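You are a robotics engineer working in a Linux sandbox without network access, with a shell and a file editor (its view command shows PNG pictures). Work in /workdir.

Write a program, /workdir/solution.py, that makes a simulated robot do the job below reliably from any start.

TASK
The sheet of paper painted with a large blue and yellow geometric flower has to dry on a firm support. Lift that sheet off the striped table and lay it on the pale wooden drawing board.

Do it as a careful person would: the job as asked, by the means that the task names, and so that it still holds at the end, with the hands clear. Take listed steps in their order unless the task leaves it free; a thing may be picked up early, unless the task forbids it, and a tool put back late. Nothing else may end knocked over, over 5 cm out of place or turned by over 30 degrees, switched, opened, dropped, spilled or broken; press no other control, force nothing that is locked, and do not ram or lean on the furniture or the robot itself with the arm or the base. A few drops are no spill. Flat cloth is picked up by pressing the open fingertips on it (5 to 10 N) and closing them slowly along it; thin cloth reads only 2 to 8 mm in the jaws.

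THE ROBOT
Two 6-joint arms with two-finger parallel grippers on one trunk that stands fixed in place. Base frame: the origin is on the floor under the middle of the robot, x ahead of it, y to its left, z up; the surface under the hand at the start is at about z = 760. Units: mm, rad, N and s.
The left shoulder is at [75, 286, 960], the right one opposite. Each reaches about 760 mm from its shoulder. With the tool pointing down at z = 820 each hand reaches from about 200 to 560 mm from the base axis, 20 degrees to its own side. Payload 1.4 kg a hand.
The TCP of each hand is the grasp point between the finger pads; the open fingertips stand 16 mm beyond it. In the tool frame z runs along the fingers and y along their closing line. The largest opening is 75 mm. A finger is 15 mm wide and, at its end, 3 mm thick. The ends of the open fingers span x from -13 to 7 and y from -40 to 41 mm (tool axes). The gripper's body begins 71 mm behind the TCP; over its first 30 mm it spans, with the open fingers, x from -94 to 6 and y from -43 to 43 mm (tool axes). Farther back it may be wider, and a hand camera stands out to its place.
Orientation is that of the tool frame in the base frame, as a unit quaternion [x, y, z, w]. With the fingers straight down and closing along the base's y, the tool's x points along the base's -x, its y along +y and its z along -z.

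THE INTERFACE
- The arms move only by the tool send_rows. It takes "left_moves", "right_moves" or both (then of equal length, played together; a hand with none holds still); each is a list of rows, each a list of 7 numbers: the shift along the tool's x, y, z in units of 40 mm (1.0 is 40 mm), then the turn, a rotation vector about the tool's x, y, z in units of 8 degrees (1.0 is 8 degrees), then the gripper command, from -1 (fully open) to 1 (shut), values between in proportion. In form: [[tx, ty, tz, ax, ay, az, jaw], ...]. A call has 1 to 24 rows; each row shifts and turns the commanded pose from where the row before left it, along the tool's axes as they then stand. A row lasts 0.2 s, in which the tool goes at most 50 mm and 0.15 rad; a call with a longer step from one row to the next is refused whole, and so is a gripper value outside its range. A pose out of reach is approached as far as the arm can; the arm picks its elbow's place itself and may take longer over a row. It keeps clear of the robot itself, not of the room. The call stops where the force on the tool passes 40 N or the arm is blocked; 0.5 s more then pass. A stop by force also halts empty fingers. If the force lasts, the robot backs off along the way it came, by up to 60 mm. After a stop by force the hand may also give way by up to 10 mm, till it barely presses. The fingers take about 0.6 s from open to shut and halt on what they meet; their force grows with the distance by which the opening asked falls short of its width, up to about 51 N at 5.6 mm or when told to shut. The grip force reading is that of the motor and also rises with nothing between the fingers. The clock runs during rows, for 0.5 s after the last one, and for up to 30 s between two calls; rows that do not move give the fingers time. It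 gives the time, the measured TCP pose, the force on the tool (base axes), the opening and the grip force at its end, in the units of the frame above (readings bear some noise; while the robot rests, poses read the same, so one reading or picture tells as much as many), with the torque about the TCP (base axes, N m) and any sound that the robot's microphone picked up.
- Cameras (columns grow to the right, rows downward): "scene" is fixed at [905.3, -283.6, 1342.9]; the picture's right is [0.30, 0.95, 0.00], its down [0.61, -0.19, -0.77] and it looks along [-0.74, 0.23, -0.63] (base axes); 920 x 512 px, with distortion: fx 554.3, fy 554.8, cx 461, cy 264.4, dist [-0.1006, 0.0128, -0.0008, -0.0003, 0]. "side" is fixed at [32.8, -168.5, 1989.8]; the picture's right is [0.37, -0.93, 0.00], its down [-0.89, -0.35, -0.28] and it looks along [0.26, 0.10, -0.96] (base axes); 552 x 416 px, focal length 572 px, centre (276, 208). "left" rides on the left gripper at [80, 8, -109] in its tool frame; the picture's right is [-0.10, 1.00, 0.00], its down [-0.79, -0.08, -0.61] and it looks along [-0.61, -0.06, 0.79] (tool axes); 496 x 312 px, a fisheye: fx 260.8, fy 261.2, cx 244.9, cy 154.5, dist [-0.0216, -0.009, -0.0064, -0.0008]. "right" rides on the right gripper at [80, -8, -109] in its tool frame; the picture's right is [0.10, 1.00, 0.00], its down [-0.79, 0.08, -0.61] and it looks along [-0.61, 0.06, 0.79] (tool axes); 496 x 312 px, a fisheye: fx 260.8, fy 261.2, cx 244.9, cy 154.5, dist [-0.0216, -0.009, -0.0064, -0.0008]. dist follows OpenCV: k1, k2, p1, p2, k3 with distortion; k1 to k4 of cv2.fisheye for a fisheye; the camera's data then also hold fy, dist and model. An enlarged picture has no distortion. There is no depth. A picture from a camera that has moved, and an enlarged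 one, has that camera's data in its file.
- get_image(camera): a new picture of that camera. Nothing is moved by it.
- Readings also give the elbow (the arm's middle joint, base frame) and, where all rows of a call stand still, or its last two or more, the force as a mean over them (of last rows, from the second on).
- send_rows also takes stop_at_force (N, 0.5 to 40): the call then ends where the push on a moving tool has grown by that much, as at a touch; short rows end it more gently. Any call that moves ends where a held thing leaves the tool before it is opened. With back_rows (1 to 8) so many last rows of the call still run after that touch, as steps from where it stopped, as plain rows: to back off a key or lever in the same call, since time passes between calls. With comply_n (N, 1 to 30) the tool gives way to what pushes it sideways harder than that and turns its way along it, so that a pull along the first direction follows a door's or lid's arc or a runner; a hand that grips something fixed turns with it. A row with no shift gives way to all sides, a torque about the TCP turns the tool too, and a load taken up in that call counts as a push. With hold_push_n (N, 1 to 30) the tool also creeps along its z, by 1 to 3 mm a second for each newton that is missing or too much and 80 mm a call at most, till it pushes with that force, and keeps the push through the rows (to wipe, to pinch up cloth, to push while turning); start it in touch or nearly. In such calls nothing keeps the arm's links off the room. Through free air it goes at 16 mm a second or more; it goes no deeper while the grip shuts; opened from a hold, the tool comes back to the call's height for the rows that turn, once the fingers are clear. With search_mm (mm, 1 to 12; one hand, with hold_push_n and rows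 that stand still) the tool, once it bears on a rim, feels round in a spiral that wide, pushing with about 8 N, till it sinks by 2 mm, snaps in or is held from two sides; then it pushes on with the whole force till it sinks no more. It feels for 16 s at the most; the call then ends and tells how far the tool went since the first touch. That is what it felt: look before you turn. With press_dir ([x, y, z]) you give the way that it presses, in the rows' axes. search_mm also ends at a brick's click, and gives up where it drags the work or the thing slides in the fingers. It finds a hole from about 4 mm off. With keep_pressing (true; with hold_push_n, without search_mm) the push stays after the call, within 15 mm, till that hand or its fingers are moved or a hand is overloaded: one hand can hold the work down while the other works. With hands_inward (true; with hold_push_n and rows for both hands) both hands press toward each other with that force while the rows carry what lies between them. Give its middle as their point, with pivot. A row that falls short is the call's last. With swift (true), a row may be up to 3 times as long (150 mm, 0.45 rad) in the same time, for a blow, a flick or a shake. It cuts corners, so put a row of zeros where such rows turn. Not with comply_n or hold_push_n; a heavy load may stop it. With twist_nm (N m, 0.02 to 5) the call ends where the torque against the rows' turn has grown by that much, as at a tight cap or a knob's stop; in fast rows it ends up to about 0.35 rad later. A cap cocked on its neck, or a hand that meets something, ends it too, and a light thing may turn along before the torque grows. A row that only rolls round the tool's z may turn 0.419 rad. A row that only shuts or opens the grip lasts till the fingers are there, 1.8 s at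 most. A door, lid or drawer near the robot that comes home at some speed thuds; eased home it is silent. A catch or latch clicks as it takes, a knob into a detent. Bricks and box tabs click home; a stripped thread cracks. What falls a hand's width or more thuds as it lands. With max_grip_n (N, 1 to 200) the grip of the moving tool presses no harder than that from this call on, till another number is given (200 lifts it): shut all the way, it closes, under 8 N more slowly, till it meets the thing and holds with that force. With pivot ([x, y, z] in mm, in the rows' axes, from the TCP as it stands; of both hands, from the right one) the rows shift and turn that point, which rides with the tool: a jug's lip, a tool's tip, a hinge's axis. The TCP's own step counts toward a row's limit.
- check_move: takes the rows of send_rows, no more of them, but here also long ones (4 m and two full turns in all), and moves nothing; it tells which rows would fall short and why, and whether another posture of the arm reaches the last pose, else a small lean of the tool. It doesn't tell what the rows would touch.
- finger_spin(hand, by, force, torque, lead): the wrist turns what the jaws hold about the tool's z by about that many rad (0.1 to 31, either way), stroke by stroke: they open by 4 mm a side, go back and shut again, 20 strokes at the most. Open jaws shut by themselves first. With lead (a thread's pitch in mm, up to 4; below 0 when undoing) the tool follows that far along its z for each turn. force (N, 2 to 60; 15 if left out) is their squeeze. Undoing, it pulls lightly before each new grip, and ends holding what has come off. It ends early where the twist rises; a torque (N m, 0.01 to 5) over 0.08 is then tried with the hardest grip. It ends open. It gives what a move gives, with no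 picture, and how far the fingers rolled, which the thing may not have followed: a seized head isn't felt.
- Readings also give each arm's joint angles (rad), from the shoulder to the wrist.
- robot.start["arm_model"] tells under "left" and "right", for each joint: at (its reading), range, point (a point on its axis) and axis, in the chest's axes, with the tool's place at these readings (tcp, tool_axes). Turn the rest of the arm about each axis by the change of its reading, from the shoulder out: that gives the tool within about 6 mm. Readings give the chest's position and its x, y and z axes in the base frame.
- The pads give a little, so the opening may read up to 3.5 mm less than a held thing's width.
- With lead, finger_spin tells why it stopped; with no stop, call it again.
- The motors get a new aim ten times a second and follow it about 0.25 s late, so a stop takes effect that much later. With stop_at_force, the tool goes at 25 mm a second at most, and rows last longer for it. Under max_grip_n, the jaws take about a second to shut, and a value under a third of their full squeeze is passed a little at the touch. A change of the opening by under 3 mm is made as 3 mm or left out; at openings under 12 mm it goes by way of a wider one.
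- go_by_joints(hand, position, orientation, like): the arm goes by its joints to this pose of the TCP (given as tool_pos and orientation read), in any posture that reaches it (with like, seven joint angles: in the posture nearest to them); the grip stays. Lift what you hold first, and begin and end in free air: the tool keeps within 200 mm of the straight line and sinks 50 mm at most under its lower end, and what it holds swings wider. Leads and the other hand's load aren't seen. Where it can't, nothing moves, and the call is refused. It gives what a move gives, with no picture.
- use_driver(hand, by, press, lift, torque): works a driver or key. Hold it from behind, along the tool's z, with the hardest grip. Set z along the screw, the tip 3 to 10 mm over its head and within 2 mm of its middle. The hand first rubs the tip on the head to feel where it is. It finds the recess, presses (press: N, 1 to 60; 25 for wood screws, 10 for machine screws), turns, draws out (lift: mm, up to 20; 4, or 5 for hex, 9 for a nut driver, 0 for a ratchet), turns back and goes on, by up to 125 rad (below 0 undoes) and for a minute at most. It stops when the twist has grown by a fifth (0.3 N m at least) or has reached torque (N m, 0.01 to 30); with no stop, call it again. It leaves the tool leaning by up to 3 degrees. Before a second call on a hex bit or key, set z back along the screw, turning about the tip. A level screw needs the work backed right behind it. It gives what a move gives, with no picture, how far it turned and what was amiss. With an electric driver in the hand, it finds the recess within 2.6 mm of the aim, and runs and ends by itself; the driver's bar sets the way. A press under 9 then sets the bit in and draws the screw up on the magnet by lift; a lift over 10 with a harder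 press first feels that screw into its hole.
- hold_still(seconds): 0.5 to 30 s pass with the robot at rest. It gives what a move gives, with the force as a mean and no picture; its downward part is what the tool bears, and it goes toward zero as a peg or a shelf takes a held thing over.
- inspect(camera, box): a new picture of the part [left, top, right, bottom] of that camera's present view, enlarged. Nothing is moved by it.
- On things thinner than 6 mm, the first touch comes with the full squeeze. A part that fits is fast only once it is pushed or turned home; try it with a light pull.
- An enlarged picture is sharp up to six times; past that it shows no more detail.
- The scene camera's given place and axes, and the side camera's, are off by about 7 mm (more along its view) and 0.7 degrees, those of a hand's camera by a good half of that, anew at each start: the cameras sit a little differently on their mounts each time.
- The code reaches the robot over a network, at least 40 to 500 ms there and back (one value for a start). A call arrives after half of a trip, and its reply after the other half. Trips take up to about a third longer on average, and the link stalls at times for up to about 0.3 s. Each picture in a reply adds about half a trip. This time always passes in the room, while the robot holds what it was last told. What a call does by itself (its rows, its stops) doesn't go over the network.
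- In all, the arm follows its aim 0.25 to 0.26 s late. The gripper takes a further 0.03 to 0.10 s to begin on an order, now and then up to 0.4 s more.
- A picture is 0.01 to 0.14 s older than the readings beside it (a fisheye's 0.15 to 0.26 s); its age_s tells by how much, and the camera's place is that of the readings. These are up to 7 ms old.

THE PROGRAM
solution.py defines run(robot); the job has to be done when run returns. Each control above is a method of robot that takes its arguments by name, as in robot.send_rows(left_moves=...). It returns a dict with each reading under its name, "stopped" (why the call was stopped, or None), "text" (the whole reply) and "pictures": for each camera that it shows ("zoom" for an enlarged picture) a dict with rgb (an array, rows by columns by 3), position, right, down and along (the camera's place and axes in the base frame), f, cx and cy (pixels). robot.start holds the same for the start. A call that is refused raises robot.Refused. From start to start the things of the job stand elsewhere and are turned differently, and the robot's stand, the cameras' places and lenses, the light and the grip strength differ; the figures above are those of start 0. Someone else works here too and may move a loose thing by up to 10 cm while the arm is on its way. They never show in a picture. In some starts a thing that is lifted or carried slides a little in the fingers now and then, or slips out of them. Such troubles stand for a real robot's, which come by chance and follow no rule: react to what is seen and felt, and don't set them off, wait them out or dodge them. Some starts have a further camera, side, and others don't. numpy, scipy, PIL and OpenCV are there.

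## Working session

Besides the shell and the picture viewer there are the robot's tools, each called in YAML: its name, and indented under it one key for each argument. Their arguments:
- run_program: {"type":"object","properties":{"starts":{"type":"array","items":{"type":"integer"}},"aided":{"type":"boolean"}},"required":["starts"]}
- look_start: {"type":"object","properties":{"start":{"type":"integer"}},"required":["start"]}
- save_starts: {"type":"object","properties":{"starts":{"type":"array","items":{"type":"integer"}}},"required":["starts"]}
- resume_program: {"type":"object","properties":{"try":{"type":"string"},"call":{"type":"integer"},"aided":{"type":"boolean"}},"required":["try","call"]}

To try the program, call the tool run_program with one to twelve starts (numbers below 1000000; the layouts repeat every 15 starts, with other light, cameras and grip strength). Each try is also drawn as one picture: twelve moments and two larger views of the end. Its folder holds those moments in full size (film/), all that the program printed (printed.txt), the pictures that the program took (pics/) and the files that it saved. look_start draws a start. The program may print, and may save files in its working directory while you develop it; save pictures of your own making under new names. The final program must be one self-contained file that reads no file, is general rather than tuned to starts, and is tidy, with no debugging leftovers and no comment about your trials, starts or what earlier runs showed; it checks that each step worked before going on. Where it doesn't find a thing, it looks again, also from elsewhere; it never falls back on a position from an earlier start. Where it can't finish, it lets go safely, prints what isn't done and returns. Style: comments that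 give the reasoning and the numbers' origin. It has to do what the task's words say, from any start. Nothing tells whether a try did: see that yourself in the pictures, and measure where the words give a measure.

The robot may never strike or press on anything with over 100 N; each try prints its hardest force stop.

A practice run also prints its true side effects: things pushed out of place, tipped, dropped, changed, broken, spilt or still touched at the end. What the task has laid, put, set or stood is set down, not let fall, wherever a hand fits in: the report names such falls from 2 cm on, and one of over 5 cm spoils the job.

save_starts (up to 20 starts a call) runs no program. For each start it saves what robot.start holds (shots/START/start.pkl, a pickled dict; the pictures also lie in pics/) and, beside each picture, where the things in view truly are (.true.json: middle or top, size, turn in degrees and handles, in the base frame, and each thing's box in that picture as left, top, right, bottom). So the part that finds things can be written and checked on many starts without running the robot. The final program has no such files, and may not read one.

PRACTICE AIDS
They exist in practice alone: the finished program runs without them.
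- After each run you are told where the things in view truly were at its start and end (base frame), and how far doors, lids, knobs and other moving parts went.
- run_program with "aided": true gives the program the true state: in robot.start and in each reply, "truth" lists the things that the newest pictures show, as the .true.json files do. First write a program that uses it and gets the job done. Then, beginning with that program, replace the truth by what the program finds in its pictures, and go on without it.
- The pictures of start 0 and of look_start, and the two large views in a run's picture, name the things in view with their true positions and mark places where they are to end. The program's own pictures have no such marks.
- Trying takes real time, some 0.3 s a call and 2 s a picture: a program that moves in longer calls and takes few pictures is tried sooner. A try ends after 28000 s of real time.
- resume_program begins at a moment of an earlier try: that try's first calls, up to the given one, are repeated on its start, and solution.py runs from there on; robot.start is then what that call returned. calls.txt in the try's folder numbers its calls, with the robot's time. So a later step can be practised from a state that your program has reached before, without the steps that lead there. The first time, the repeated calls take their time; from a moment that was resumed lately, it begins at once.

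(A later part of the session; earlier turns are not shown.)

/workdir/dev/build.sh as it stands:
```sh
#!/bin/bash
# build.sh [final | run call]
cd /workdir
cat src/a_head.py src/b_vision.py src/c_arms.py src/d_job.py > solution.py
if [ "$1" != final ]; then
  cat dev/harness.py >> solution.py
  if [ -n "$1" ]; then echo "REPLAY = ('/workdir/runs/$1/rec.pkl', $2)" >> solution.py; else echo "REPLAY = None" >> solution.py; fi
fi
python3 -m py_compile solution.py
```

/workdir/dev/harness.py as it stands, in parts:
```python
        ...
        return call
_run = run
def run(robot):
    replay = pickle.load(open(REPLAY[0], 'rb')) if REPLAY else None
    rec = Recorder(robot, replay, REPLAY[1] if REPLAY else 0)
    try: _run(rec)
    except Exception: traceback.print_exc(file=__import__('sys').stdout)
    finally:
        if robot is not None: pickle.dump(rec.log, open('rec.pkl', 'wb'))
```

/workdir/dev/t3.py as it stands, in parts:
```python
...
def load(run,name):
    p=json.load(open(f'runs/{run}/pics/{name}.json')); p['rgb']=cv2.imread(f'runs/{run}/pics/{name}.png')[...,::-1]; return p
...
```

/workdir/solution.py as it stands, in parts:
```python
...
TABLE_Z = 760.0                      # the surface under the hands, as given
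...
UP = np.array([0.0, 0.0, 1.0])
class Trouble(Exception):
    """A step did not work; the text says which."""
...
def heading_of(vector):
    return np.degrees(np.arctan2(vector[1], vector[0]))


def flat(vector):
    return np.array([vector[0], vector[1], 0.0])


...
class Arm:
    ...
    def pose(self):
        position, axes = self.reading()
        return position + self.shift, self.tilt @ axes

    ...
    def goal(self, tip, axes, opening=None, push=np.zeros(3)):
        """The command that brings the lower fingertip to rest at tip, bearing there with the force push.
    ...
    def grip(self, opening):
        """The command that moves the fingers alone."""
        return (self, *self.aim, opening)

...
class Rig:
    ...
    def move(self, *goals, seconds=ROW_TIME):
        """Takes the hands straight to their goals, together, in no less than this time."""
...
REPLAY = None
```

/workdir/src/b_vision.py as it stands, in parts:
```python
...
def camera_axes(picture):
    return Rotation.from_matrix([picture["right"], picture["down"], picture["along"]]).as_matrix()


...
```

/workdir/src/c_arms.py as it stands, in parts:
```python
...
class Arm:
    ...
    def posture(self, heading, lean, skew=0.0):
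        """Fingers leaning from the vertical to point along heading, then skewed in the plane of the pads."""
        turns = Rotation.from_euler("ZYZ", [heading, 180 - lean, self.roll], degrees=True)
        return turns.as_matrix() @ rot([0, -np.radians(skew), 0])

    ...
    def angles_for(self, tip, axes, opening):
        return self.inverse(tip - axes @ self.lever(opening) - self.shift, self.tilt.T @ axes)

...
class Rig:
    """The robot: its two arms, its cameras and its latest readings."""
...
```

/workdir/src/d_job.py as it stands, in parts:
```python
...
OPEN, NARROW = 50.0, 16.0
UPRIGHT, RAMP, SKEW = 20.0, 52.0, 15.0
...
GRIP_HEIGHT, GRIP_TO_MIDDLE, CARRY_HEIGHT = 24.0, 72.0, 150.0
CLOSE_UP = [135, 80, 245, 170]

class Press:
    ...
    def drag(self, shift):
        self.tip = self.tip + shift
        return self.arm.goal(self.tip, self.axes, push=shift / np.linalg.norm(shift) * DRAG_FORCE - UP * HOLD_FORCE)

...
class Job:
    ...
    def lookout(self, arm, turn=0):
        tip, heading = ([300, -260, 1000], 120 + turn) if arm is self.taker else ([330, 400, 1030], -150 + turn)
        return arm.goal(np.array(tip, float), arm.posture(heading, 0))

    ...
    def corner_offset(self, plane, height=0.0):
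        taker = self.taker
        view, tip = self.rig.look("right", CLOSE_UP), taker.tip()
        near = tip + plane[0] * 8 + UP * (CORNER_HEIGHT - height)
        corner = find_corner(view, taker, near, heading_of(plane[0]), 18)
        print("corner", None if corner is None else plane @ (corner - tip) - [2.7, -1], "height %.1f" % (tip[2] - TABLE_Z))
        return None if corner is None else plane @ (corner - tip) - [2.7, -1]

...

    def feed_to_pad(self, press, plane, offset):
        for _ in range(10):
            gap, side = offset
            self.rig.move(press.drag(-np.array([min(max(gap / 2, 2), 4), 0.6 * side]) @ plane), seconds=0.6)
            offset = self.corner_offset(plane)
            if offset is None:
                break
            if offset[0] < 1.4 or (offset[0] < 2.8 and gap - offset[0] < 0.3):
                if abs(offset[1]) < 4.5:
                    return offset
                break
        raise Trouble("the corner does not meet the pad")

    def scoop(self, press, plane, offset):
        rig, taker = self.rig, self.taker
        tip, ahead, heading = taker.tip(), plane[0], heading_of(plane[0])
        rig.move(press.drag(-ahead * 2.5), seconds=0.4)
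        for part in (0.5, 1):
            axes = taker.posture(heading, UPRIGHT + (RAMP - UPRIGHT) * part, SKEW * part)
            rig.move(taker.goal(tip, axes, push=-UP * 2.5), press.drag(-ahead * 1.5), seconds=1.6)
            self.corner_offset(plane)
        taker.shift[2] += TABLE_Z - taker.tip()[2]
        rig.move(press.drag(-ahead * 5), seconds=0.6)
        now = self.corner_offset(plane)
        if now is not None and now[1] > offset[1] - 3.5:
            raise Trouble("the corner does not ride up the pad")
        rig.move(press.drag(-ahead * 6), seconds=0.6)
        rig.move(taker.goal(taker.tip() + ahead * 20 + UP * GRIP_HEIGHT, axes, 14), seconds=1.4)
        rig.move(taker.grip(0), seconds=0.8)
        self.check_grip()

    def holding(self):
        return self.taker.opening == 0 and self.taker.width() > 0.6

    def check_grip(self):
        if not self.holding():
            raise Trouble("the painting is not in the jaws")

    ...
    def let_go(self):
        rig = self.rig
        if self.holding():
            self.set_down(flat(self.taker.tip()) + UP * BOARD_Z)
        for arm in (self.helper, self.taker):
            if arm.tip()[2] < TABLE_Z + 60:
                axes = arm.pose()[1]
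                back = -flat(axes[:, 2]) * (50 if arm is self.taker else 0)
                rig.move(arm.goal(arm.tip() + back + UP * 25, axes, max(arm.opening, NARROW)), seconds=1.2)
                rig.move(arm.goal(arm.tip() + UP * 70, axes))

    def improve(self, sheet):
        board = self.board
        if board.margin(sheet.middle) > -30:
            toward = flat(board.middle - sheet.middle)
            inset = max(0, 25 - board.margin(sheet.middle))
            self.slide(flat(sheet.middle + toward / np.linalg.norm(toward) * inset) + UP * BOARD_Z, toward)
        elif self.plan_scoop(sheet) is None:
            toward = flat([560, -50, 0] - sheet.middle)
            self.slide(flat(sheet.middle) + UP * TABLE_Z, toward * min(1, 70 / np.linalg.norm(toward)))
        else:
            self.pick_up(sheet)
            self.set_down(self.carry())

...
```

View /workdir/dev/m.jpg

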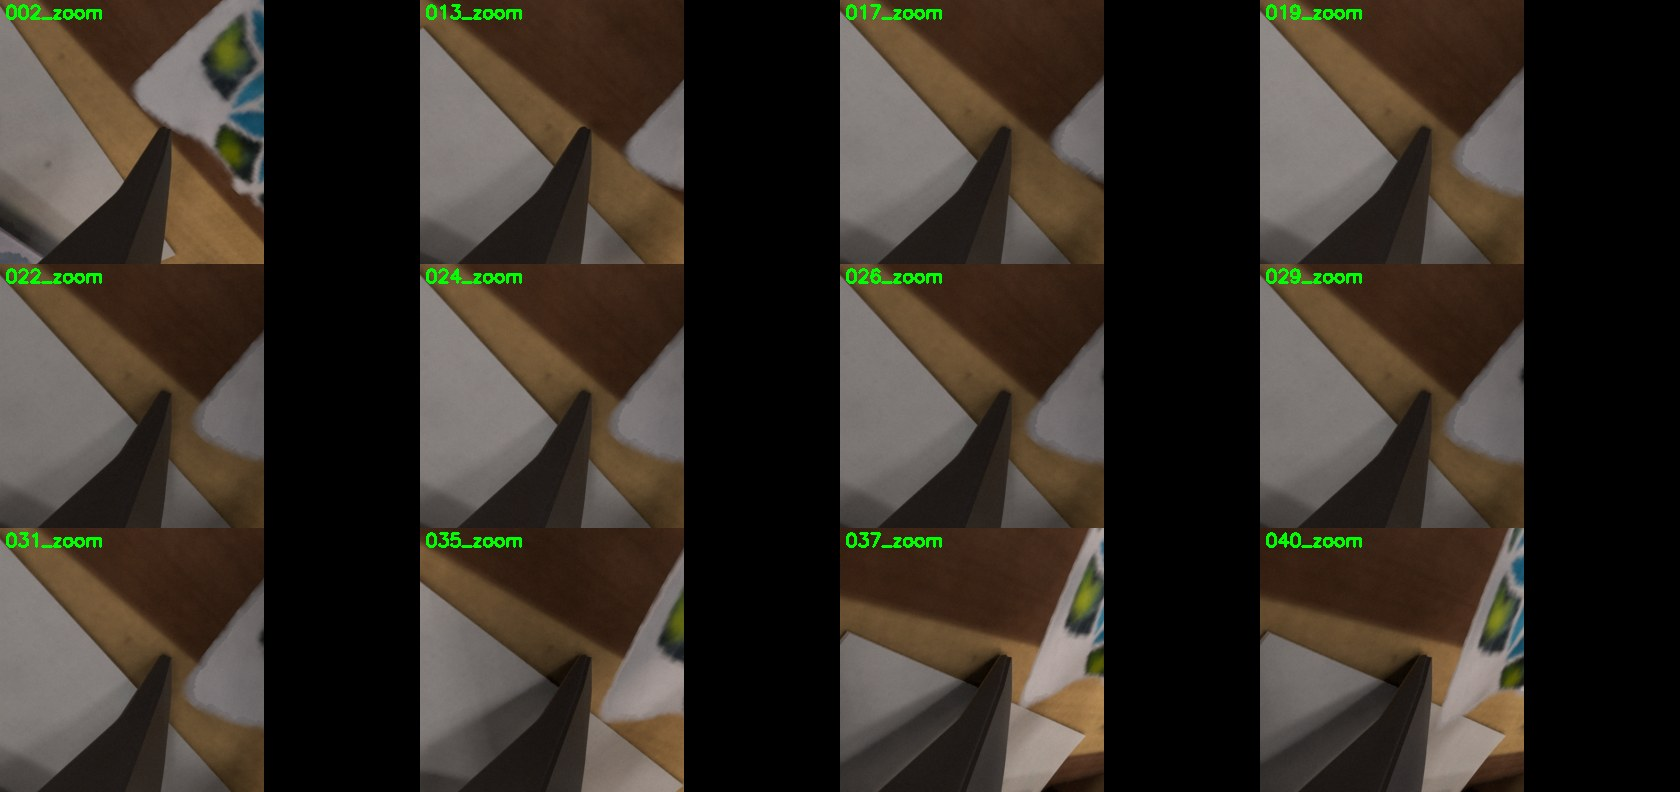

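```bash
cd /workdir; cat > dev/k5.py <<'E'
exec(''.join(open('src/'+f).read() for f in ('a_head.py','b_vision.py','c_arms.py')))
import pickle
L=pickle.load(open('runs/018_start7/rec.pkl','rb'))
class R: start=L[0][2]
rig=Rig(R); A=rig.arms['right']; B=rig.arms['left']; rig.state=L[1][2]
np.set_printoptions(suppress=True,precision=2,linewidth=200)
print(A.limits.T); print(A.camera_at,B.camera_at)
def mg(arm,tip,ax,w):
    q=arm.angles_for(np.array(tip,float),ax,w)
    if q is None: return ' -- '
    m=np.minimum(q-arm.limits[:,0],arm.limits[:,1]-q); return '%.2f/%d'%(m.min(),m.argmin()+1)
for arm,tips,hs in ((B,[(330,400,1030),(330,400,980),(400,350,980),(450,330,960),(480,300,960)],(-150,-130,-110,-90,-70,-50,-30,0)),(A,[(300,-260,1000),(330,-280,980),(400,-280,960)],(150,130,110,90,70,50,30,0))):
    print(arm.side,hs)
    for t in tips:
        for lean in (0,20):
            print(t,lean,*[mg(arm,t,arm.posture(h,lean),16) for h in hs])
for arm,h in ((B,-90),(B,-45),(A,90),(A,120)):
    ax=arm.posture(h,0); print(arm.side,h,'camera at',ax@arm.camera_at,'looks',(arm.camera_axes@ax.T)[2])
E
python3 dev/k5.py
```

```text
[[-2.58 -1.54  0.03 -1.54  0.03 -2.06]
 [ 3.02  2.06  3.05  1.54  3.11  2.06]]
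[  80.28   -7.93 -109.53] [  80.8     6.95 -109.14]
left (-150, -130, -110, -90, -70, -50, -30, 0)
(330, 400, 1030) 0  --   --   --   --   --   --   --   -- 
(330, 400, 1030) 20  --   --   --   --   --  0.02/4 0.15/4 0.29/4
(330, 400, 980) 0 0.15/4 0.15/4 0.14/4 0.13/4 0.13/4 0.13/4 0.13/4 0.14/4
(330, 400, 980) 20  --   --   --   --  0.09/4 0.22/4 0.35/4 0.48/4
(400, 350, 980) 0 0.10/4 0.08/4 0.06/4 0.04/4 0.04/4 0.04/4 0.06/4 0.09/4
(400, 350, 980) 20  --   --   --   --  0.10/4 0.27/4 0.40/4 0.53/4
(450, 330, 960) 0 0.09/4 0.05/4 0.02/4  --   --   --  0.02/4 0.08/4
(450, 330, 960) 20  --   --   --   --  0.12/4 0.31/4 0.47/4 0.60/4
(480, 300, 960) 0  --   --   --   --   --   --   --  0.00/4
(480, 300, 960) 20  --   --   --   --  0.07/4 0.29/4 0.45/4 0.59/4
right (150, 130, 110, 90, 70, 50, 30, 0)
(300, -260, 1000) 0 0.08/4 0.08/4 0.07/4 0.07/4 0.07/4 0.08/4 0.08/4 0.07/4
(300, -260, 1000) 20  --   --   --  0.09/4 0.20/4 0.29/4 0.36/4 0.38/4
(330, -280, 980) 0 0.15/4 0.15/4 0.14/4 0.14/4 0.14/4 0.14/4 0.15/4 0.16/4
(330, -280, 980) 20  --   --  0.01/4 0.13/4 0.25/4 0.37/4 0.45/4 0.50/4
(400, -280, 960) 0 0.18/4 0.16/4 0.14/4 0.13/4 0.13/4 0.14/4 0.16/4 0.19/4
(400, -280, 960) 20  --   --   --  0.13/4 0.29/4 0.43/4 0.55/4 0.57/6
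left -90 camera at [-80.8    6.95 109.14] looks [ 0.61 -0.06 -0.79]
left -45 camera at [-62.05 -52.22 109.14] looks [ 0.47  0.39 -0.79]
right 90 camera at [-80.28  -7.93 109.53] looks [ 0.61  0.06 -0.79]
right 120 camera at [-65.56 -47.01 109.53] looks [ 0.5   0.36 -0.79]
```

```bash
cd /workdir; python3 - <<'E'
import re
p='src/d_job.py'; s=open(p).read()
s=s.replace("CLOSE_UP = [135, 80, 245, 170]","CLOSE_UP = [150, 80, 260, 170]")
s=s.replace("([300, -260, 1000], 120 + turn) if arm is self.taker else ([330, 400, 1030], -150 + turn)","([300, -270, 965], 120 + turn) if arm is self.taker else ([300, 400, 965], -140 + turn)")
old=s[s.index("    def feed_to_pad"):s.index("    def holding")]
new='''    def feed_to_pad(self, press, plane, offset):
        for _ in range(8):
            gap, side = offset
            if gap < 3.2:
                if abs(side) < 4.5:
                    return offset
                break
            self.rig.move(press.drag(-np.array([np.clip(gap - 3, 1.5, 4), 0.6 * side]) @ plane), seconds=0.6)
            offset = self.corner_offset(plane)
            if offset is None:
                break
        raise Trouble("the corner does not meet the pad")

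    def scoop(self, press, plane, offset):
        rig, taker = self.rig, self.taker
        tip, ahead, heading = taker.tip(), plane[0], heading_of(plane[0])
        rig.move(press.drag(-ahead * (max(offset[0], 0) + 1.5)), seconds=0.6)
        self.corner_offset(plane)
        for part in (1 / 3, 2 / 3, 1):
            axes = taker.posture(heading, UPRIGHT + (RAMP - UPRIGHT) * part, SKEW * part)
            rig.move(taker.goal(tip, axes, push=ahead - UP * 5), press.drag(-ahead * 2), seconds=1.2)
            self.corner_offset(plane)
            taker.shift[2] += TABLE_Z - taker.tip()[2]
        rig.move(press.drag(-ahead * 4), seconds=0.6)
        now = self.corner_offset(plane)
        if now is not None and now[1] > offset[1] - 3.5:
            raise Trouble("the corner does not ride up the pad")
        rig.move(press.drag(-ahead * 6), seconds=0.6)
        rig.move(taker.goal(taker.tip() + ahead * 20 + UP * GRIP_HEIGHT, axes, 14), seconds=1.4)
        rig.move(taker.grip(0), seconds=0.8)
        self.check_grip()

'''
s=s.replace(old,new)
old=s[s.index("        for arm in (self.helper, self.taker):\n            if arm.tip()"):s.index("    def improve")]
new='''        for arm in (self.helper, self.taker):
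            if arm.tip()[2] < TABLE_Z + 60:
                axes, opening = arm.pose()[1], max(arm.opening, NARROW)
                back = -flat(axes[:, 2]) * (50 if arm is self.taker else 0)
                rig.move(arm.goal(arm.tip() + UP * 8, axes, opening), seconds=0.6)
                rig.move(arm.goal(arm.tip() + back + UP * 20, axes), seconds=1.2)
                rig.move(arm.goal(arm.tip() + UP * 70, axes))

'''
s=s.replace(old,new)
open(p,'w').write(s)

p='dev/harness.py'; s=open(p).read()
s=s.replace("_run = run\n",'''_run = run
import builtins
_LOG = []
def print(*a, **k):
    line = ' '.join(str(x) for x in a); _LOG.append(line)
    if REPLAY and REPLAY[1] > 10**5 or line.startswith(('Start', 'Not', 'The', 'stock', 'Trace')): builtins.print(line)
''')
s=s.replace("traceback.print_exc(file=__import__('sys').stdout)","print(traceback.format_exc())")
s=s.replace("pickle.dump(rec.log, open('rec.pkl', 'wb'))","pickle.dump(rec.log, open('rec.pkl', 'wb')); open('log.txt', 'w').write('\\n'.join(_LOG) + '\\n')")
open(p,'w').write(s)
E
dev/build.sh; tail -20 solution.py
```

```text
                out += ' ' + str(k.get('camera', ''))
                for t in r.get('truth') or []:
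                    if t['name'] == 'flower painting': out += ' TRUE %s %s top %d open %s' % (np.array(t['centre']).astype(int), ' '.join(str(np.array(c).astype(int)) for c in t['own_corners']), t['top_z'], t['lies_open'])
            print(out)
            return r
        return call
_run = run
import builtins
_LOG = []
def print(*a, **k):
    line = ' '.join(str(x) for x in a); _LOG.append(line)
    if REPLAY and REPLAY[1] > 10**5 or line.startswith(('Start', 'Not', 'The', 'stock', 'Trace')): builtins.print(line)
def run(robot):
    replay = pickle.load(open(REPLAY[0], 'rb')) if REPLAY else None
    rec = Recorder(robot, replay, REPLAY[1] if REPLAY else 0)
    try: _run(rec)
    except Exception: print(traceback.format_exc())
    finally:
        if robot is not None: pickle.dump(rec.log, open('rec.pkl', 'wb')); open('log.txt', 'w').write('\n'.join(_LOG) + '\n')
REPLAY = None
```

run_program:
  starts: [5,7,3]
  aided: true

```text
start 5: the program ran to its end; ended at 50 s after 47 calls; force stops 0; side effects: none; picture: runs/019_start5/film.png
truly, at the start (base frame, mm): flower painting middle [593.0, -70.0, 761.0], its own corners [[514.0, 12.0, 762.0], [525.0, -157.0, 763.0], [670.0, -150.0, 762.0], [664.0, 15.0, 762.0]], 0% lying open; drawing board middle [419.0, 163.0, 763.0], turned 1.0 degrees; paper towel middle [520.0, -245.0, 760.0], its own corners [[467.0, -164.0, 761.0], [440.0, -301.0, 760.0], [573.0, -327.0, 760.0], [599.0, -189.0, 761.0]], 0% lying open; mixing flap middle [540.0, -315.0, 772.0], turned to 180.0 degrees (shut 0.0, open 180.0); bronze pan middle [611.0, -225.0, 767.0], turned -90.0 degrees; copper pan middle [611.0, -241.0, 767.0], turned -90.0 degrees; deep gold pan middle [611.0, -257.0, 767.0], turned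 -90.0 degrees; pearl pink pan middle [611.0, -273.0, 767.0], turned -90.0 degrees; olive pan middle [633.0, -225.0, 767.0], turned -90.0 degrees; pale gold pan middle [611.0, -289.0, 767.0], turned -90.0 degrees; sap green pan middle [633.0, -241.0, 767.0], turned -90.0 degrees; forest green pan middle [633.0, -257.0, 767.0], turned -90.0 degrees; bright gold pan middle [611.0, -305.0, 767.0], turned -90.0 degrees; indigo pan middle [633.0, -273.0, 767.0], turned -90.0 degrees; silver pan middle [610.0, -321.0, 767.0], turned -90.0 degrees; viridian pan middle [633.0, -289.0, 767.0], turned -90.0 degrees
truly, at the end (base frame, mm): flower painting middle [405.0, 150.0, 767.0], its own corners [[306.0, 94.0, 768.0], [472.0, 63.0, 769.0], [502.0, 205.0, 768.0], [340.0, 240.0, 768.0]], 0% lying open; drawing board middle [419.0, 163.0, 763.0], turned 1.0 degrees; paper towel middle [520.0, -245.0, 760.0], its own corners [[467.0, -164.0, 761.0], [440.0, -301.0, 760.0], [573.0, -327.0, 760.0], [599.0, -189.0, 761.0]], 0% lying open; mixing flap middle [540.0, -315.0, 772.0], turned to 180.0 degrees (shut 0.0, open 180.0); blank sheet middle [525.0, 490.0, 760.0], its own corners [[445.0, 567.0, 761.0], [456.0, 402.0, 761.0], [606.0, 413.0, 761.0], [594.0, 577.0, 761.0]], 0% lying open; deep gold pan middle [611.0, -257.0, 767.0], turned -90.0 degrees; copper pan middle [611.0, -241.0, 767.0], turned -90.0 degrees; pearl pink pan middle [611.0, -273.0, 767.0], turned -90.0 degrees; bronze pan middle [611.0, -225.0, 767.0], turned -90.0 degrees; pale gold pan middle [611.0, -289.0, 767.0], turned -90.0 degrees; bright gold pan middle [611.0, -305.0, 767.0], turned -90.0 degrees; silver pan middle [610.0, -321.0, 767.0], turned -90.0 degrees; mixing dish middle [495.0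, -510.0, 767.0], turned -87.0 degrees; pearl blue pan middle [610.0, -337.0, 767.0], turned -90.0 degrees; pearl green pan middle [610.0, -353.0, 767.0], turned -90.0 degrees; forest green pan middle [633.0, -257.0, 767.0], turned -90.0 degrees
truly, parts that move: mixing flap turns from 0 (shut) to 180 (open) degrees: 180 at the start, 180 to 180 on the way, 180 at the end
stock [591.6 -72.4 761. ] [417.3 161.8 766. ] -186.05817809468215
stock [398.2 148.1 767. ] [417.5 158.4 766. ] 35.11580825263596
The painting lies on the drawing board.

start 7: the program ran to its end; ended at 75 s after 52 calls; force stops 0; side effects: none; picture: runs/019_start7/film.png
truly, at the start (base frame, mm): flower painting middle [543.0, -70.0, 761.0], its own corners [[464.0, 12.0, 762.0], [475.0, -156.0, 763.0], [620.0, -150.0, 762.0], [614.0, 15.0, 762.0]], 0% lying open; drawing board middle [306.0, 122.0, 763.0], turned 88.0 degrees; paper towel middle [470.0, -245.0, 760.0], its own corners [[417.0, -164.0, 761.0], [390.0, -301.0, 760.0], [523.0, -327.0, 760.0], [549.0, -189.0, 761.0]], 0% lying open; mixing flap middle [490.0, -315.0, 772.0], turned to 180.0 degrees (shut 0.0, open 180.0); bronze pan middle [561.0, -225.0, 767.0], turned -90.0 degrees; copper pan middle [561.0, -241.0, 767.0], turned -90.0 degrees; deep gold pan middle [561.0, -257.0, 767.0], turned -90.0 degrees; olive pan middle [583.0, -225.0, 767.0], turned -90.0 degrees; pearl pink pan middle [561.0, -273.0, 767.0], turned -90.0 degrees; sap green pan middle [583.0, -241.0, 767.0], turned -90.0 degrees; pale gold pan middle [561.0, -289.0, 767.0], turned -90.0 degrees; forest green pan middle [583.0, -257.0, 767.0], turned -90.0 degrees; indigo pan middle [583.0, -273.0, 767.0], turned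 -90.0 degrees; bright gold pan middle [561.0, -305.0, 767.0], turned -90.0 degrees; black pan middle [612.0, -225.0, 767.0], turned -90.0 degrees; viridian pan middle [583.0, -289.0, 767.0], turned -90.0 degrees
truly, at the end (base frame, mm): flower painting middle [305.0, 117.0, 767.0], its own corners [[214.0, 49.0, 768.0], [383.0, 39.0, 769.0], [394.0, 183.0, 768.0], [230.0, 198.0, 768.0]], 0% lying open; drawing board middle [306.0, 122.0, 763.0], turned 88.0 degrees; paper towel middle [470.0, -245.0, 760.0], its own corners [[416.0, -164.0, 761.0], [390.0, -301.0, 760.0], [523.0, -327.0, 760.0], [549.0, -189.0, 761.0]], 0% lying open; mixing flap middle [490.0, -315.0, 772.0], turned to 180.0 degrees (shut 0.0, open 180.0); blank sheet middle [475.0, 490.0, 760.0], its own corners [[395.0, 567.0, 761.0], [406.0, 402.0, 761.0], [556.0, 413.0, 761.0], [544.0, 577.0, 761.0]], 0% lying open; deep gold pan middle [561.0, -257.0, 767.0], turned -90.0 degrees; copper pan middle [561.0, -241.0, 767.0], turned -90.0 degrees; pearl pink pan middle [561.0, -273.0, 767.0], turned -90.0 degrees; bronze pan middle [561.0, -225.0, 767.0], turned -90.0 degrees; pale gold pan middle [561.0, -289.0, 767.0], turned -90.0 degrees; bright gold pan middle [561.0, -305.0, 767.0], turned -90.0 degrees; silver pan middle [560.0, -321.0, 767.0], turned -90.0 degrees; pearl blue pan middle [560.0, -337.0, 767.0], turned -90.0 degrees; pearl green pan middle [560.0, -353.0, 767.0], turned -90.0 degrees; forest green pan middle [583.0, -257.0, 767.0], turned -90.0 degrees; sap green pan middle [583.0, -241.0, 767.0], turned -90.0 degrees
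truly, parts that move: mixing flap turns from 0 (shut) to 180 (open) degrees: 180 at the start, 180 to 180 on the way, 180 at the end
stock [532.5 -75.5 761. ] [304.2 116.9 766. ] -179.1620336509601
stock [301.2 114.5 767. ] [305.8 119.1 766. ] 43.74143425928834
The painting lies on the drawing board.

start 3: the program ran to its end; ended at 68 s after 49 calls; force stops 0; side effects: none; picture: runs/019_start3/film.png
truly, at the start (base frame, mm): flower painting middle [643.0, -70.0, 761.0], its own corners [[564.0, 12.0, 762.0], [575.0, -157.0, 763.0], [720.0, -150.0, 762.0], [714.0, 15.0, 762.0]], 0% lying open; drawing board middle [369.0, 77.0, 763.0], turned -106.0 degrees; paper towel middle [570.0, -245.0, 760.0], its own corners [[517.0, -164.0, 761.0], [490.0, -301.0, 760.0], [623.0, -327.0, 760.0], [649.0, -189.0, 761.0]], 0% lying open; mixing flap middle [590.0, -315.0, 772.0], turned to 180.0 degrees (shut 0.0, open 180.0); bronze pan middle [661.0, -225.0, 767.0], turned -90.0 degrees; copper pan middle [661.0, -241.0, 767.0], turned -90.0 degrees; deep gold pan middle [661.0, -257.0, 767.0], turned -90.0 degrees; pearl pink pan middle [661.0, -273.0, 767.0], turned -90.0 degrees; pale gold pan middle [661.0, -289.0, 767.0], turned -90.0 degrees; bright gold pan middle [661.0, -305.0, 767.0], turned -90.0 degrees; olive pan middle [683.0, -225.0, 767.0], turned -90.0 degrees; sap green pan middle [683.0, -241.0, 767.0], turned -90.0 degrees; forest green pan middle [683.0, -257.0, 767.0], turned -90.0 degrees; indigo pan middle [683.0, -273.0, 767.0], turned -90.0 degrees; pearl blue pan middle [660.0, -337.0, 767.0], turned -90.0 degrees; viridian pan middle [683.0, -289.0, 767.0], turned -90.0 degrees
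truly, at the end (base frame, mm): flower painting middle [359.0, 78.0, 767.0], its own corners [[256.0, 28.0, 768.0], [420.0, -14.0, 769.0], [459.0, 126.0, 768.0], [300.0, 172.0, 768.0]], 0% lying open; drawing board middle [369.0, 77.0, 763.0], turned -106.0 degrees; paper towel middle [570.0, -245.0, 760.0], its own corners [[517.0, -164.0, 761.0], [490.0, -301.0, 760.0], [623.0, -327.0, 760.0], [649.0, -189.0, 761.0]], 0% lying open; mixing flap middle [590.0, -315.0, 772.0], turned to 180.0 degrees (shut 0.0, open 180.0); blank sheet middle [575.0, 490.0, 760.0], its own corners [[495.0, 567.0, 761.0], [506.0, 402.0, 761.0], [656.0, 413.0, 761.0], [644.0, 577.0, 761.0]], 0% lying open; mixing dish middle [545.0, -510.0, 767.0], turned -87.0 degrees; deep gold pan middle [661.0, -257.0, 767.0], turned -90.0 degrees; pearl pink pan middle [661.0, -273.0, 767.0], turned -90.0 degrees; copper pan middle [661.0, -241.0, 767.0], turned -90.0 degrees; pale gold pan middle [661.0, -289.0, 767.0], turned -90.0 degrees; bronze pan middle [661.0, -225.0, 767.0], turned -90.0 degrees; bright gold pan middle [661.0, -305.0, 767.0], turned -90.0 degrees; silver pan middle [660.0, -321.0, 767.0], turned -90.0 degrees; pearl blue pan middle [660.0, -337.0, 767.0], turned -90.0 degrees; pearl green pan middle [660.0, -353.0, 767.0], turned -90.0 degrees; forest green pan middle [683.0, -257.0, 767.0], turned -90.0 degrees
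truly, parts that move: mixing flap turns from 0 (shut) to 180 (open) degrees: 180 at the start, 180 to 180 on the way, 180 at the end
stock [636.6 -71.6 761. ] [371.3  73.2 766. ] -257.1317954410353
stock [358.1  76.  767. ] [373.1  73.7 766. ] 36.39268612413194
The painting lies on the drawing board.
```

View /workdir/runs/019_start5/film.png

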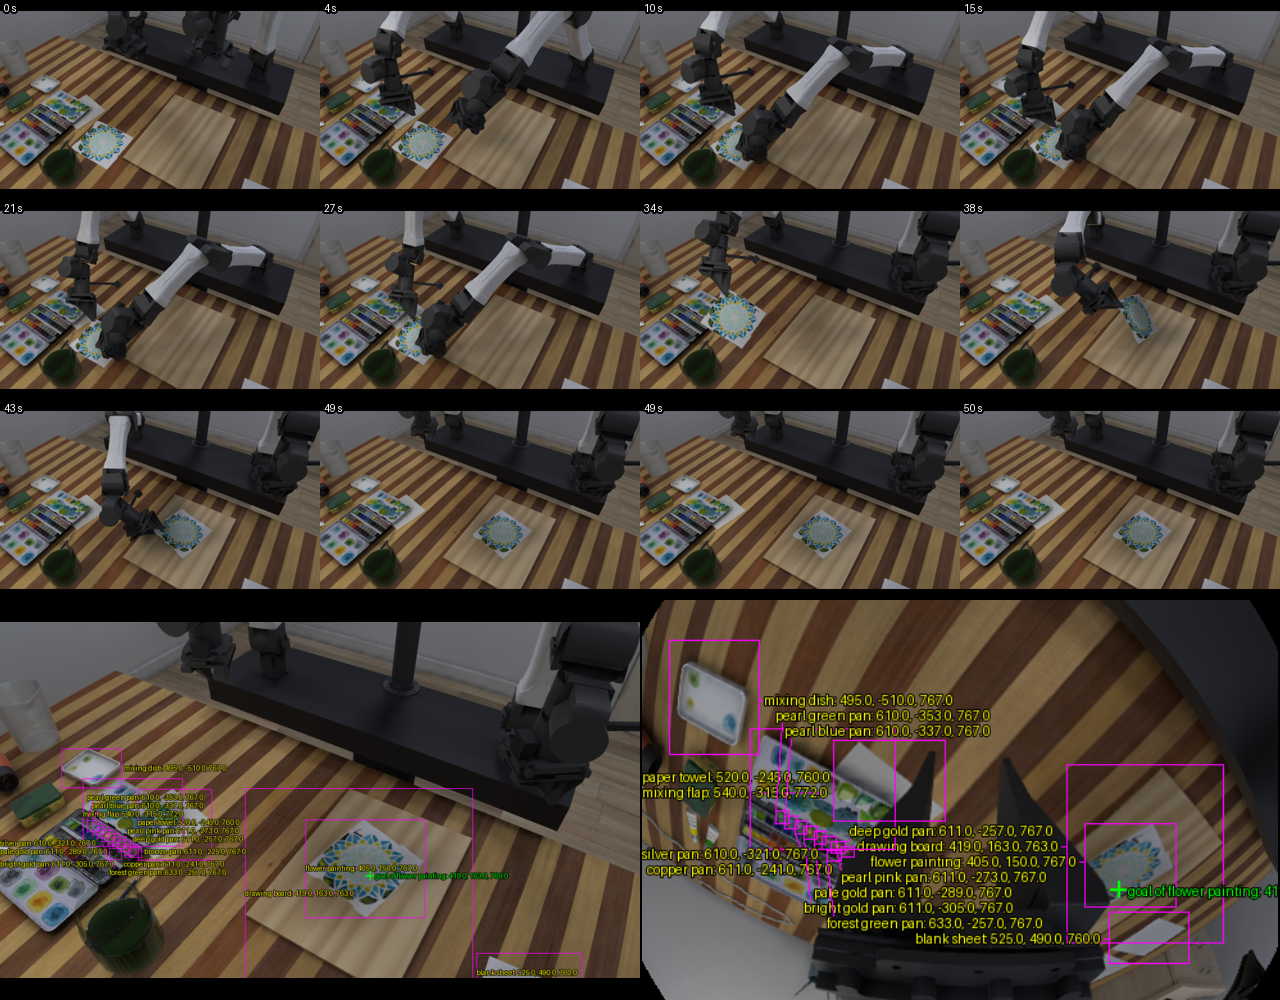

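```bash
cd /workdir; sed -n '12,200p' runs/019_start5/log.txt | sed -E 's/TRUE (\[[^]]*\]) \[[^]]*\] (\[[^]]*\]) \[[^]]*\] (\[[^]]*\])/\1 C1 \2 C3 \3/; s/ open 0.0//' | cut -c1-170
```

```text
[7] 7.0  L [611.6 -57.6 804.3] F[-12.    6.9   1.5] w 16.2/0 
[8] 9.0  L [613.6 -59.8 787.2] F[ 2.4 -0.8  6.9] w 15.8/0 
[9] 10.1  L [612.2 -62.9 788.8] F[3.1 1.3 2.9] w 15.8/0 
[10] 11.5  R [ 528.2 -141.7  795.8] F[1.  0.1 2.8] w 50.0/0 
[11] 0.0 inspect right [600 -77 761] C1 [ 532 -163  763] C3 [671   8 762] top 763
corner [  9.7 -15.2] height 17.4
[12] 12.8  R [ 542.1 -151.6  791.7] F[-5.6 -1.3  0.6] w 50.0/0 
[13] 14.2  R [ 541.5 -149.9  782.4] F[-2.4 -0.7  6.2] w 50.0/0 
[14] 0.0 inspect right [599 -77 761] C1 [ 532 -164  763] C3 [671   8 762] top 763
corner [4.2 2.2] height 0.0
[15] 15.4  L [610.8 -65.  788. ] F[-6.6  4.7  4.6] w 15.8/0 
[16] 0.0 inspect right [598 -79 761] C1 [ 530 -165  763] C3 [670   6 762] top 763
corner [2.5 2.4] height 0.2
[17] 16.9  L [610.2 -66.9 788.5] F[-0.3  2.1  3.9] w 15.8/0 
[18] 0.0 inspect right [598 -80 761] C1 [ 530 -166  763] C3 [670   5 762] top 763
corner [1.6 1.8] height 0.1
[19] 18.8  R [ 537.6 -153.   786.4] F[4.8 0.  3.2] w 49.7/0 L [609.4 -67.4 788.9] F[ 6.9 -1.   3.2] w 15.8/0 
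[20] 0.0 inspect right [598 -80 761] C1 [ 530 -167  764] C3 [669   5 762] top 764
corner [1.6 0.6] height 0.7
[21] 20.7  R [ 532.7 -156.4  788.1] F[-0.3  0.5  4.3] w 49.7/0 L [605.9 -69.4 788.6] F[3.  0.9 4.1] w 15.8/0 
[22] 0.0 inspect right [594 -83 761] C1 [ 527 -169  767] C3 [665   3 762] top 767
corner [ 1.8 -2.8] height -0.7
[23] 22.7  R [ 527.6 -160.7  788.7] F[ 1.5 -0.2  6.3] w 49.7/0 L [605.3 -71.7 788.4] F[2.9 0.3 4.8] w 15.8/0 
[24] 0.0 inspect right [593 -85 761] C1 [ 526 -171  768] C3 [665   0 762] top 768
corner [ 1.9 -5.5] height -0.7
[25] 23.9  L [602.6 -73.5 788.9] F[ 3.6 -0.2  3.3] w 15.8/0 
[26] 0.0 inspect right [591 -87 761] C1 [ 523 -173  770] C3 [662  -2 762] top 770
corner None height 0.1
[27] 25.2  L [598.7 -77.8 788.9] F[ 5.8 -0.3  3.2] w 15.8/0 
[28] 27.2  R [ 533.8 -153.7  795.5] F[-3.1 -1.5 -1.6] w 13.7/0 
[29] 29.1  R [ 535.7 -153.8  797.7] F[ 0.5 -0.5  0. ] w 1.4/56 
[30] 30.5  L [599.8 -73.  807.2] F[-7.1  3.1 -0.6] w 16.2/0 
[31] 34.1  R [ 533.6 -154.5  918.1] F[-1.2  0.5 -2.4] w 1.4/56 L [289.9 397.4 981.5] F[5.6 1.3 1.3] w 16.2/0 
[32] 0.0 get_image scene [ 573 -104  854] C1 [ 527 -169  930] C3 [619 -43 774] top 930
[33] 0.0 get_image left [ 572 -104  854] C1 [ 527 -169  930] C3 [618 -44 773] top 930
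[34] 0.0 get_image side [ 573 -104  855] C1 [ 527 -169  930] C3 [619 -43 774] top 930
board {'scene': (array([411.8, 152.7]), 1, 0.99), 'left': (array([420.8, 159.4]), 2, 0.5), 'side': (array([425.2, 168.4]), 1, 0.99)}
[35] 38.0  R [454.5  85.3 920.2] F[3.7 1.9 1.2] w 1.4/56 
[36] 0.0 get_image scene [416 135 854] C1 [466  75 930] C3 [370 195 772] top 930
[37] 0.0 get_image left [416 135 853] C1 [466  75 930] C3 [370 194 772] top 930
[38] 0.0 get_image side [416 135 853] C1 [466  75 930] C3 [370 194 772] top 930
board {'scene': (array([412.7, 153.6]), 1, 0.8), 'left': (array([421.1, 159.2]), 2, 0.42), 'side': (array([425. , 169.1]), 1, 0.73)}
[39] 41.8  R [455.3  80.3 802. ] F[-0.6 -0.5  1.2] w 1.4/56 
[40] 43.4  R [455.   83.6 800.8] F[ 1.6 -0.6 -0.8] w 29.9/0 
[41] 45.6  R [479.4  41.6 801.7] F[-4.1 -0.4  0.3] w 29.9/0 
[42] 46.7  R [484.5  29.9 873.8] F[-4.  -0.3 -2.5] w 29.9/0 
[43] 49.3  R [ 293.4 -255.7  979. ] F[4.2 2.5 1.2] w 29.9/0 L [294.1 391.  980.4] F[0.  1.  1.5] w 16.2/0 
[44] 0.0 get_image scene [405 150 767] C1 [472  63 769] C3 [340 240 768] top 769
[45] 0.0 get_image right [405 150 767] C1 [472  63 769] C3 [340 240 768] top 769
[46] 0.0 get_image left [405 150 767] C1 [472  63 769] C3 [340 240 768] top 769
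[47] 0.0 get_image side [405 150 767] C1 [472  63 769] C3 [340 240 768] top 769
board {'scene': (array([412.2, 152.1]), 1, 0.74), 'right': (array([417. , 161.7]), 2, 0.47), 'left': (array([422.7, 157.3]), 2, 0.42), 'side': (array([425.9, 167.4]), 1, 
sheet {'scene': (array([396.5, 148.9]), 79, 0.99), 'right': (array([394.4, 142.5]), 78, 0.65), 'side': (array([411.9, 151.6]), 79, 0.97)}
stock [398.2 148.1 767. ] [417.5 158.4 766. ] 35.11580825263596
The painting lies on the drawing board.
```

run_program:
  starts: [0,1,2,4,6,8,9,10,11,12,13,14]
  aided: true

```text
start 0: the program ran to its end; ended at 313 s after 212 calls; force stops 0; side effects: none; picture: runs/020_start0/film.png
truly, at the start (base frame, mm): flower painting middle [593.0, -120.0, 761.0], its own corners [[514.0, -38.0, 762.0], [525.0, -207.0, 763.0], [670.0, -200.0, 762.0], [664.0, -35.0, 762.0]], 0% lying open; drawing board middle [267.0, -72.0, 763.0], turned 88.0 degrees; paper towel middle [520.0, -295.0, 760.0], its own corners [[467.0, -214.0, 761.0], [440.0, -351.0, 760.0], [573.0, -377.0, 760.0], [599.0, -239.0, 761.0]], 0% lying open; mixing flap middle [540.0, -365.0, 772.0], turned to 180.0 degrees (shut 0.0, open 180.0); bronze pan middle [611.0, -275.0, 767.0], turned -90.0 degrees; copper pan middle [611.0, -291.0, 767.0], turned -90.0 degrees; deep gold pan middle [611.0, -307.0, 767.0], turned -90.0 degrees; pearl pink pan middle [611.0, -323.0, 767.0], turned -90.0 degrees; pale gold pan middle [611.0, -339.0, 767.0], turned -90.0 degrees; olive pan middle [633.0, -275.0, 767.0], turned -90.0 degrees; sap green pan middle [633.0, -291.0, 767.0], turned -90.0 degrees; bright gold pan middle [611.0, -355.0, 767.0], turned -90.0 degrees; forest green pan middle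 [633.0, -307.0, 767.0], turned -90.0 degrees; silver pan middle [610.0, -371.0, 767.0], turned -90.0 degrees; indigo pan middle [633.0, -323.0, 767.0], turned -90.0 degrees; viridian pan middle [633.0, -339.0, 767.0], turned -90.0 degrees
truly, at the end (base frame, mm): flower painting middle [574.0, -176.0, 761.0], its own corners [[477.0, -117.0, 762.0], [531.0, -277.0, 764.0], [669.0, -234.0, 762.0], [622.0, -76.0, 762.0]], 0% lying open; drawing board middle [267.0, -72.0, 763.0], turned 88.0 degrees; paper towel middle [507.0, -309.0, 760.0], its own corners [[458.0, -225.0, 761.0], [425.0, -360.0, 760.0], [556.0, -393.0, 760.0], [590.0, -257.0, 760.0]], 0% lying open; blank sheet middle [525.0, 440.0, 760.0], its own corners [[445.0, 517.0, 761.0], [456.0, 352.0, 761.0], [606.0, 363.0, 761.0], [594.0, 527.0, 761.0]], 0% lying open; mixing flap middle [540.0, -365.0, 772.0], turned to 180.0 degrees (shut 0.0, open 180.0); bronze pan middle [611.0, -275.0, 767.0], turned -90.0 degrees; copper pan middle [611.0, -291.0, 767.0], turned -90.0 degrees; deep gold pan middle [611.0, -307.0, 767.0], turned -90.0 degrees; pearl pink pan middle [611.0, -323.0, 767.0], turned -90.0 degrees; pale gold pan middle [611.0, -339.0, 767.0], turned -90.0 degrees; bright gold pan middle [610.0, -355.0, 767.0], turned -90.0 degrees; olive pan middle [633.0, -275.0, 767.0], turned -90.0 degrees; silver pan middle [610.0, -371.0, 767.0], turned -90.0 degrees; sap green pan middle [633.0, -291.0, 767.0], turned -90.0 degrees; forest green pan middle [633.0, -307.0, 767.0], turned -90.0 degrees; pearl blue pan middle [610.0, -387.0, 767.0], turned -90.0 degrees
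truly, parts that move: mixing flap turns from 0 (shut) to 180 (open) degrees: 180 at the start, 180 to 180 on the way, 180 at the end
stock [ 594.1 -102.8  761. ] [272.5 -58.9 766. ] -269.10711363343876
Starting over: the painting is not in the jaws
stock [ 574.7 -125.8  761. ] [268.6 -62.7 766. ] -269.46186770840995
Starting over: the corner is not where it was
stock [ 579.2 -132.9  761. ] [269.4 -63.6 766. ] -273.59367983982986
Starting over: the corner is not where it was
stock [ 585.6 -128.1  761. ] [269.4 -60.9 766. ] -281.2615298830301
Starting over: the corner is not where it was
stock [ 585.2 -134.7  761. ] [276.1 -57.5 766. ] -274.1849144445145
Starting over: the fingertip does not come to rest before the corner
stock [ 582.3 -144.7  761. ] [276.  -57.6 766. ] -266.7709152378621
Starting over: the corner is not where it was
stock [ 583.3 -148.   761. ] [270.2 -60.7 766. ] -276.85452456615
Starting over: the corner is not where it was
stock [ 584.3 -155.3  761. ] [270.4 -62.1 766. ] -278.6432382439784
Starting over: the corner is not where it was
stock [ 582.9 -161.   761. ] [269.7 -61.6 766. ] -279.90166951067715
Not done: the painting does not lie well on the board

start 1: the program ran to its end; ended at 59 s after 49 calls; force stops 0; side effects: none; picture: runs/020_start1/film.png
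truly, at the start (base frame, mm): flower painting middle [593.0, -70.0, 761.0], its own corners [[514.0, 12.0, 762.0], [525.0, -157.0, 763.0], [670.0, -150.0, 762.0], [664.0, 15.0, 762.0]], 0% lying open; drawing board middle [282.0, 79.0, 763.0], turned -104.0 degrees; paper towel middle [520.0, -245.0, 760.0], its own corners [[467.0, -164.0, 761.0], [440.0, -301.0, 760.0], [573.0, -327.0, 760.0], [599.0, -189.0, 761.0]], 0% lying open; mixing flap middle [540.0, -315.0, 772.0], turned to 180.0 degrees (shut 0.0, open 180.0); bronze pan middle [611.0, -225.0, 767.0], turned -90.0 degrees; copper pan middle [611.0, -241.0, 767.0], turned -90.0 degrees; deep gold pan middle [611.0, -257.0, 767.0], turned -90.0 degrees; pearl pink pan middle [611.0, -273.0, 767.0], turned -90.0 degrees; olive pan middle [633.0, -225.0, 767.0], turned -90.0 degrees; kneaded eraser middle [714.0, 108.0, 766.0]; pale gold pan middle [611.0, -289.0, 767.0], turned -90.0 degrees; sap green pan middle [633.0, -241.0, 767.0], turned -90.0 degrees; bright gold pan middle [611.0, -305.0, 767.0], turned -90.0 degrees; forest green pan middle [633.0, -257.0, 767.0], turned -90.0 degrees; indigo pan middle [633.0, -273.0, 767.0], turned -90.0 degrees; silver pan middle [610.0, -321.0, 767.0], turned -90.0 degrees
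truly, at the end (base frame, mm): flower painting middle [283.0, 76.0, 767.0], its own corners [[186.0, 18.0, 768.0], [353.0, -9.0, 769.0], [378.0, 134.0, 768.0], [216.0, 165.0, 768.0]], 0% lying open; drawing board middle [282.0, 79.0, 763.0], turned -104.0 degrees; paper towel middle [520.0, -245.0, 760.0], its own corners [[467.0, -164.0, 761.0], [440.0, -301.0, 760.0], [573.0, -327.0, 760.0], [599.0, -189.0, 761.0]], 0% lying open; mixing flap middle [540.0, -315.0, 772.0], turned to 180.0 degrees (shut 0.0, open 180.0); blank sheet middle [525.0, 490.0, 760.0], its own corners [[445.0, 567.0, 761.0], [456.0, 402.0, 761.0], [606.0, 413.0, 761.0], [594.0, 577.0, 761.0]], 0% lying open; deep gold pan middle [611.0, -257.0, 767.0], turned -90.0 degrees; copper pan middle [611.0, -241.0, 767.0], turned -90.0 degrees; pearl pink pan middle [611.0, -273.0, 767.0], turned -90.0 degrees; bronze pan middle [611.0, -225.0, 767.0], turned -90.0 degrees; pale gold pan middle [611.0, -289.0, 767.0], turned -90.0 degrees; bright gold pan middle [611.0, -305.0, 767.0], turned -90.0 degrees; silver pan middle [610.0, -321.0, 767.0], turned -90.0 degrees; mixing dish middle [495.0, -510.0, 767.0], turned -87.0 degrees; pearl blue pan middle [610.0, -337.0, 767.0], turned -90.0 degrees; pearl green pan middle [610.0, -353.0, 767.0], turned -90.0 degrees; forest green pan middle [633.0, -257.0, 767.0], turned -90.0 degrees
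truly, parts that move: mixing flap turns from 0 (shut) to 180 (open) degrees: 180 at the start, 180 to 180 on the way, 180 at the end
stock [598.1 -69.  761. ] [291.1  76.9 766. ] -292.52005223624457
stock [289.4  82.4 767. ] [291.2  78.2 766. ] 43.788938333132236
The painting lies on the drawing board.

start 2: the program ran to its end; ended at 252 s after 208 calls; force stops 0; side effects: none; picture: runs/020_start2/film.png
truly, at the start (base frame, mm): flower painting middle [593.0, -70.0, 761.0], its own corners [[514.0, 12.0, 762.0], [525.0, -157.0, 763.0], [670.0, -150.0, 762.0], [664.0, 15.0, 762.0]], 0% lying open; drawing board middle [272.0, 78.0, 763.0], turned 99.0 degrees; paper towel middle [520.0, -245.0, 760.0], its own corners [[467.0, -164.0, 761.0], [440.0, -301.0, 760.0], [573.0, -327.0, 760.0], [599.0, -189.0, 761.0]], 0% lying open; mixing flap middle [540.0, -315.0, 772.0], turned to 180.0 degrees (shut 0.0, open 180.0); kneaded eraser middle [714.0, 108.0, 766.0]; bronze pan middle [611.0, -225.0, 767.0], turned -90.0 degrees; copper pan middle [611.0, -241.0, 767.0], turned -90.0 degrees; blank sheet middle [525.0, 490.0, 760.0], its own corners [[445.0, 567.0, 761.0], [456.0, 402.0, 761.0], [606.0, 413.0, 761.0], [594.0, 577.0, 761.0]], 0% lying open; deep gold pan middle [611.0, -257.0, 767.0], turned -90.0 degrees; pearl pink pan middle [611.0, -273.0, 767.0], turned -90.0 degrees; pale gold pan middle [611.0, -289.0, 767.0], turned -90.0 degrees; olive pan middle [633.0, -225.0, 767.0], turned -90.0 degrees; bright gold pan middle [611.0, -305.0, 767.0], turned -90.0 degrees; sap green pan middle [633.0, -241.0, 767.0], turned -90.0 degrees; round brush middle [750.0, 244.0, 764.0], turned -2.0 degrees; forest green pan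 middle [633.0, -257.0, 767.0], turned -90.0 degrees
truly, at the end (base frame, mm): flower painting middle [610.0, -101.0, 761.0], its own corners [[526.0, -24.0, 762.0], [549.0, -192.0, 763.0], [692.0, -175.0, 762.0], [675.0, -11.0, 762.0]], 0% lying open; drawing board middle [272.0, 78.0, 763.0], turned 99.0 degrees; blank sheet middle [525.0, 490.0, 760.0], its own corners [[445.0, 567.0, 761.0], [456.0, 402.0, 761.0], [606.0, 413.0, 761.0], [594.0, 577.0, 761.0]], 0% lying open; paper towel middle [523.0, -254.0, 761.0], its own corners [[466.0, -176.0, 761.0], [446.0, -314.0, 760.0], [580.0, -333.0, 760.0], [598.0, -194.0, 760.0]], 0% lying open; mixing flap middle [540.0, -315.0, 772.0], turned to 180.0 degrees (shut 0.0, open 180.0); deep gold pan middle [611.0, -257.0, 767.0], turned -90.0 degrees; copper pan middle [611.0, -241.0, 767.0], turned -90.0 degrees; pearl pink pan middle [611.0, -273.0, 767.0], turned -90.0 degrees; bronze pan middle [611.0, -225.0, 767.0], turned -90.0 degrees; pale gold pan middle [611.0, -289.0, 767.0], turned -90.0 degrees; bright gold pan middle [611.0, -305.0, 767.0], turned -90.0 degrees; mixing dish middle [495.0, -510.0, 767.0], turned -87.0 degrees; silver pan middle [610.0, -321.0, 767.0], turned -90.0 degrees; pearl blue pan middle [610.0, -337.0, 767.0], turned -90.0 degrees; pearl green pan middle [610.0, -353.0, 767.0], turned -90.0 degrees; forest green pan middle [633.0, -257.0, 767.0], turned -90.0 degrees
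truly, parts that move: mixing flap turns from 0 (shut) to 180 (open) degrees: 180 at the start, 180 to 180 on the way, 180 at the end
stock [590.  -69.8 761. ] [271.2  76.4 766. ] -240.41531465877682
Starting over: the fingertip does not meet the table
stock [592.8 -75.7 761. ] [271.1  75.  766. ] -240.38618575635252
Starting over: the fingertip does not meet the table
stock [593.3 -76.5 761. ] [270.7  75.1 766. ] -240.98502519697047
Starting over: the fingertip does not meet the table
stock [595.  -84.7 761. ] [272.   75.6 766. ] -240.01295996205857
Starting over: the fingertip does not meet the table
stock [598.1 -89.  761. ] [271.1  75.4 766. ] -243.314960090787
Starting over: the fingertip does not meet the table
stock [597.9 -93.2 761. ] [272.4  74.9 766. ] -239.8781393999604
Starting over: the fingertip does not meet the table
stock [599.6 -98.8 761. ] [272.5  75.4 766. ] -239.76179438814341
Starting over: the fingertip does not meet the table
stock [ 599.4 -100.8  761. ] [270.8  74.8 766. ] -240.7007651262839
Starting over: the fingertip does not meet the table
stock [ 601.1 -104.3  761. ] [271.9  75.4 766. ] -240.53649243326004
Not done: the painting does not lie well on the board

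start 4: the program ran to its end; ended at 151 s after 120 calls; force stops 0; side effects: none; picture: runs/020_start4/film.png
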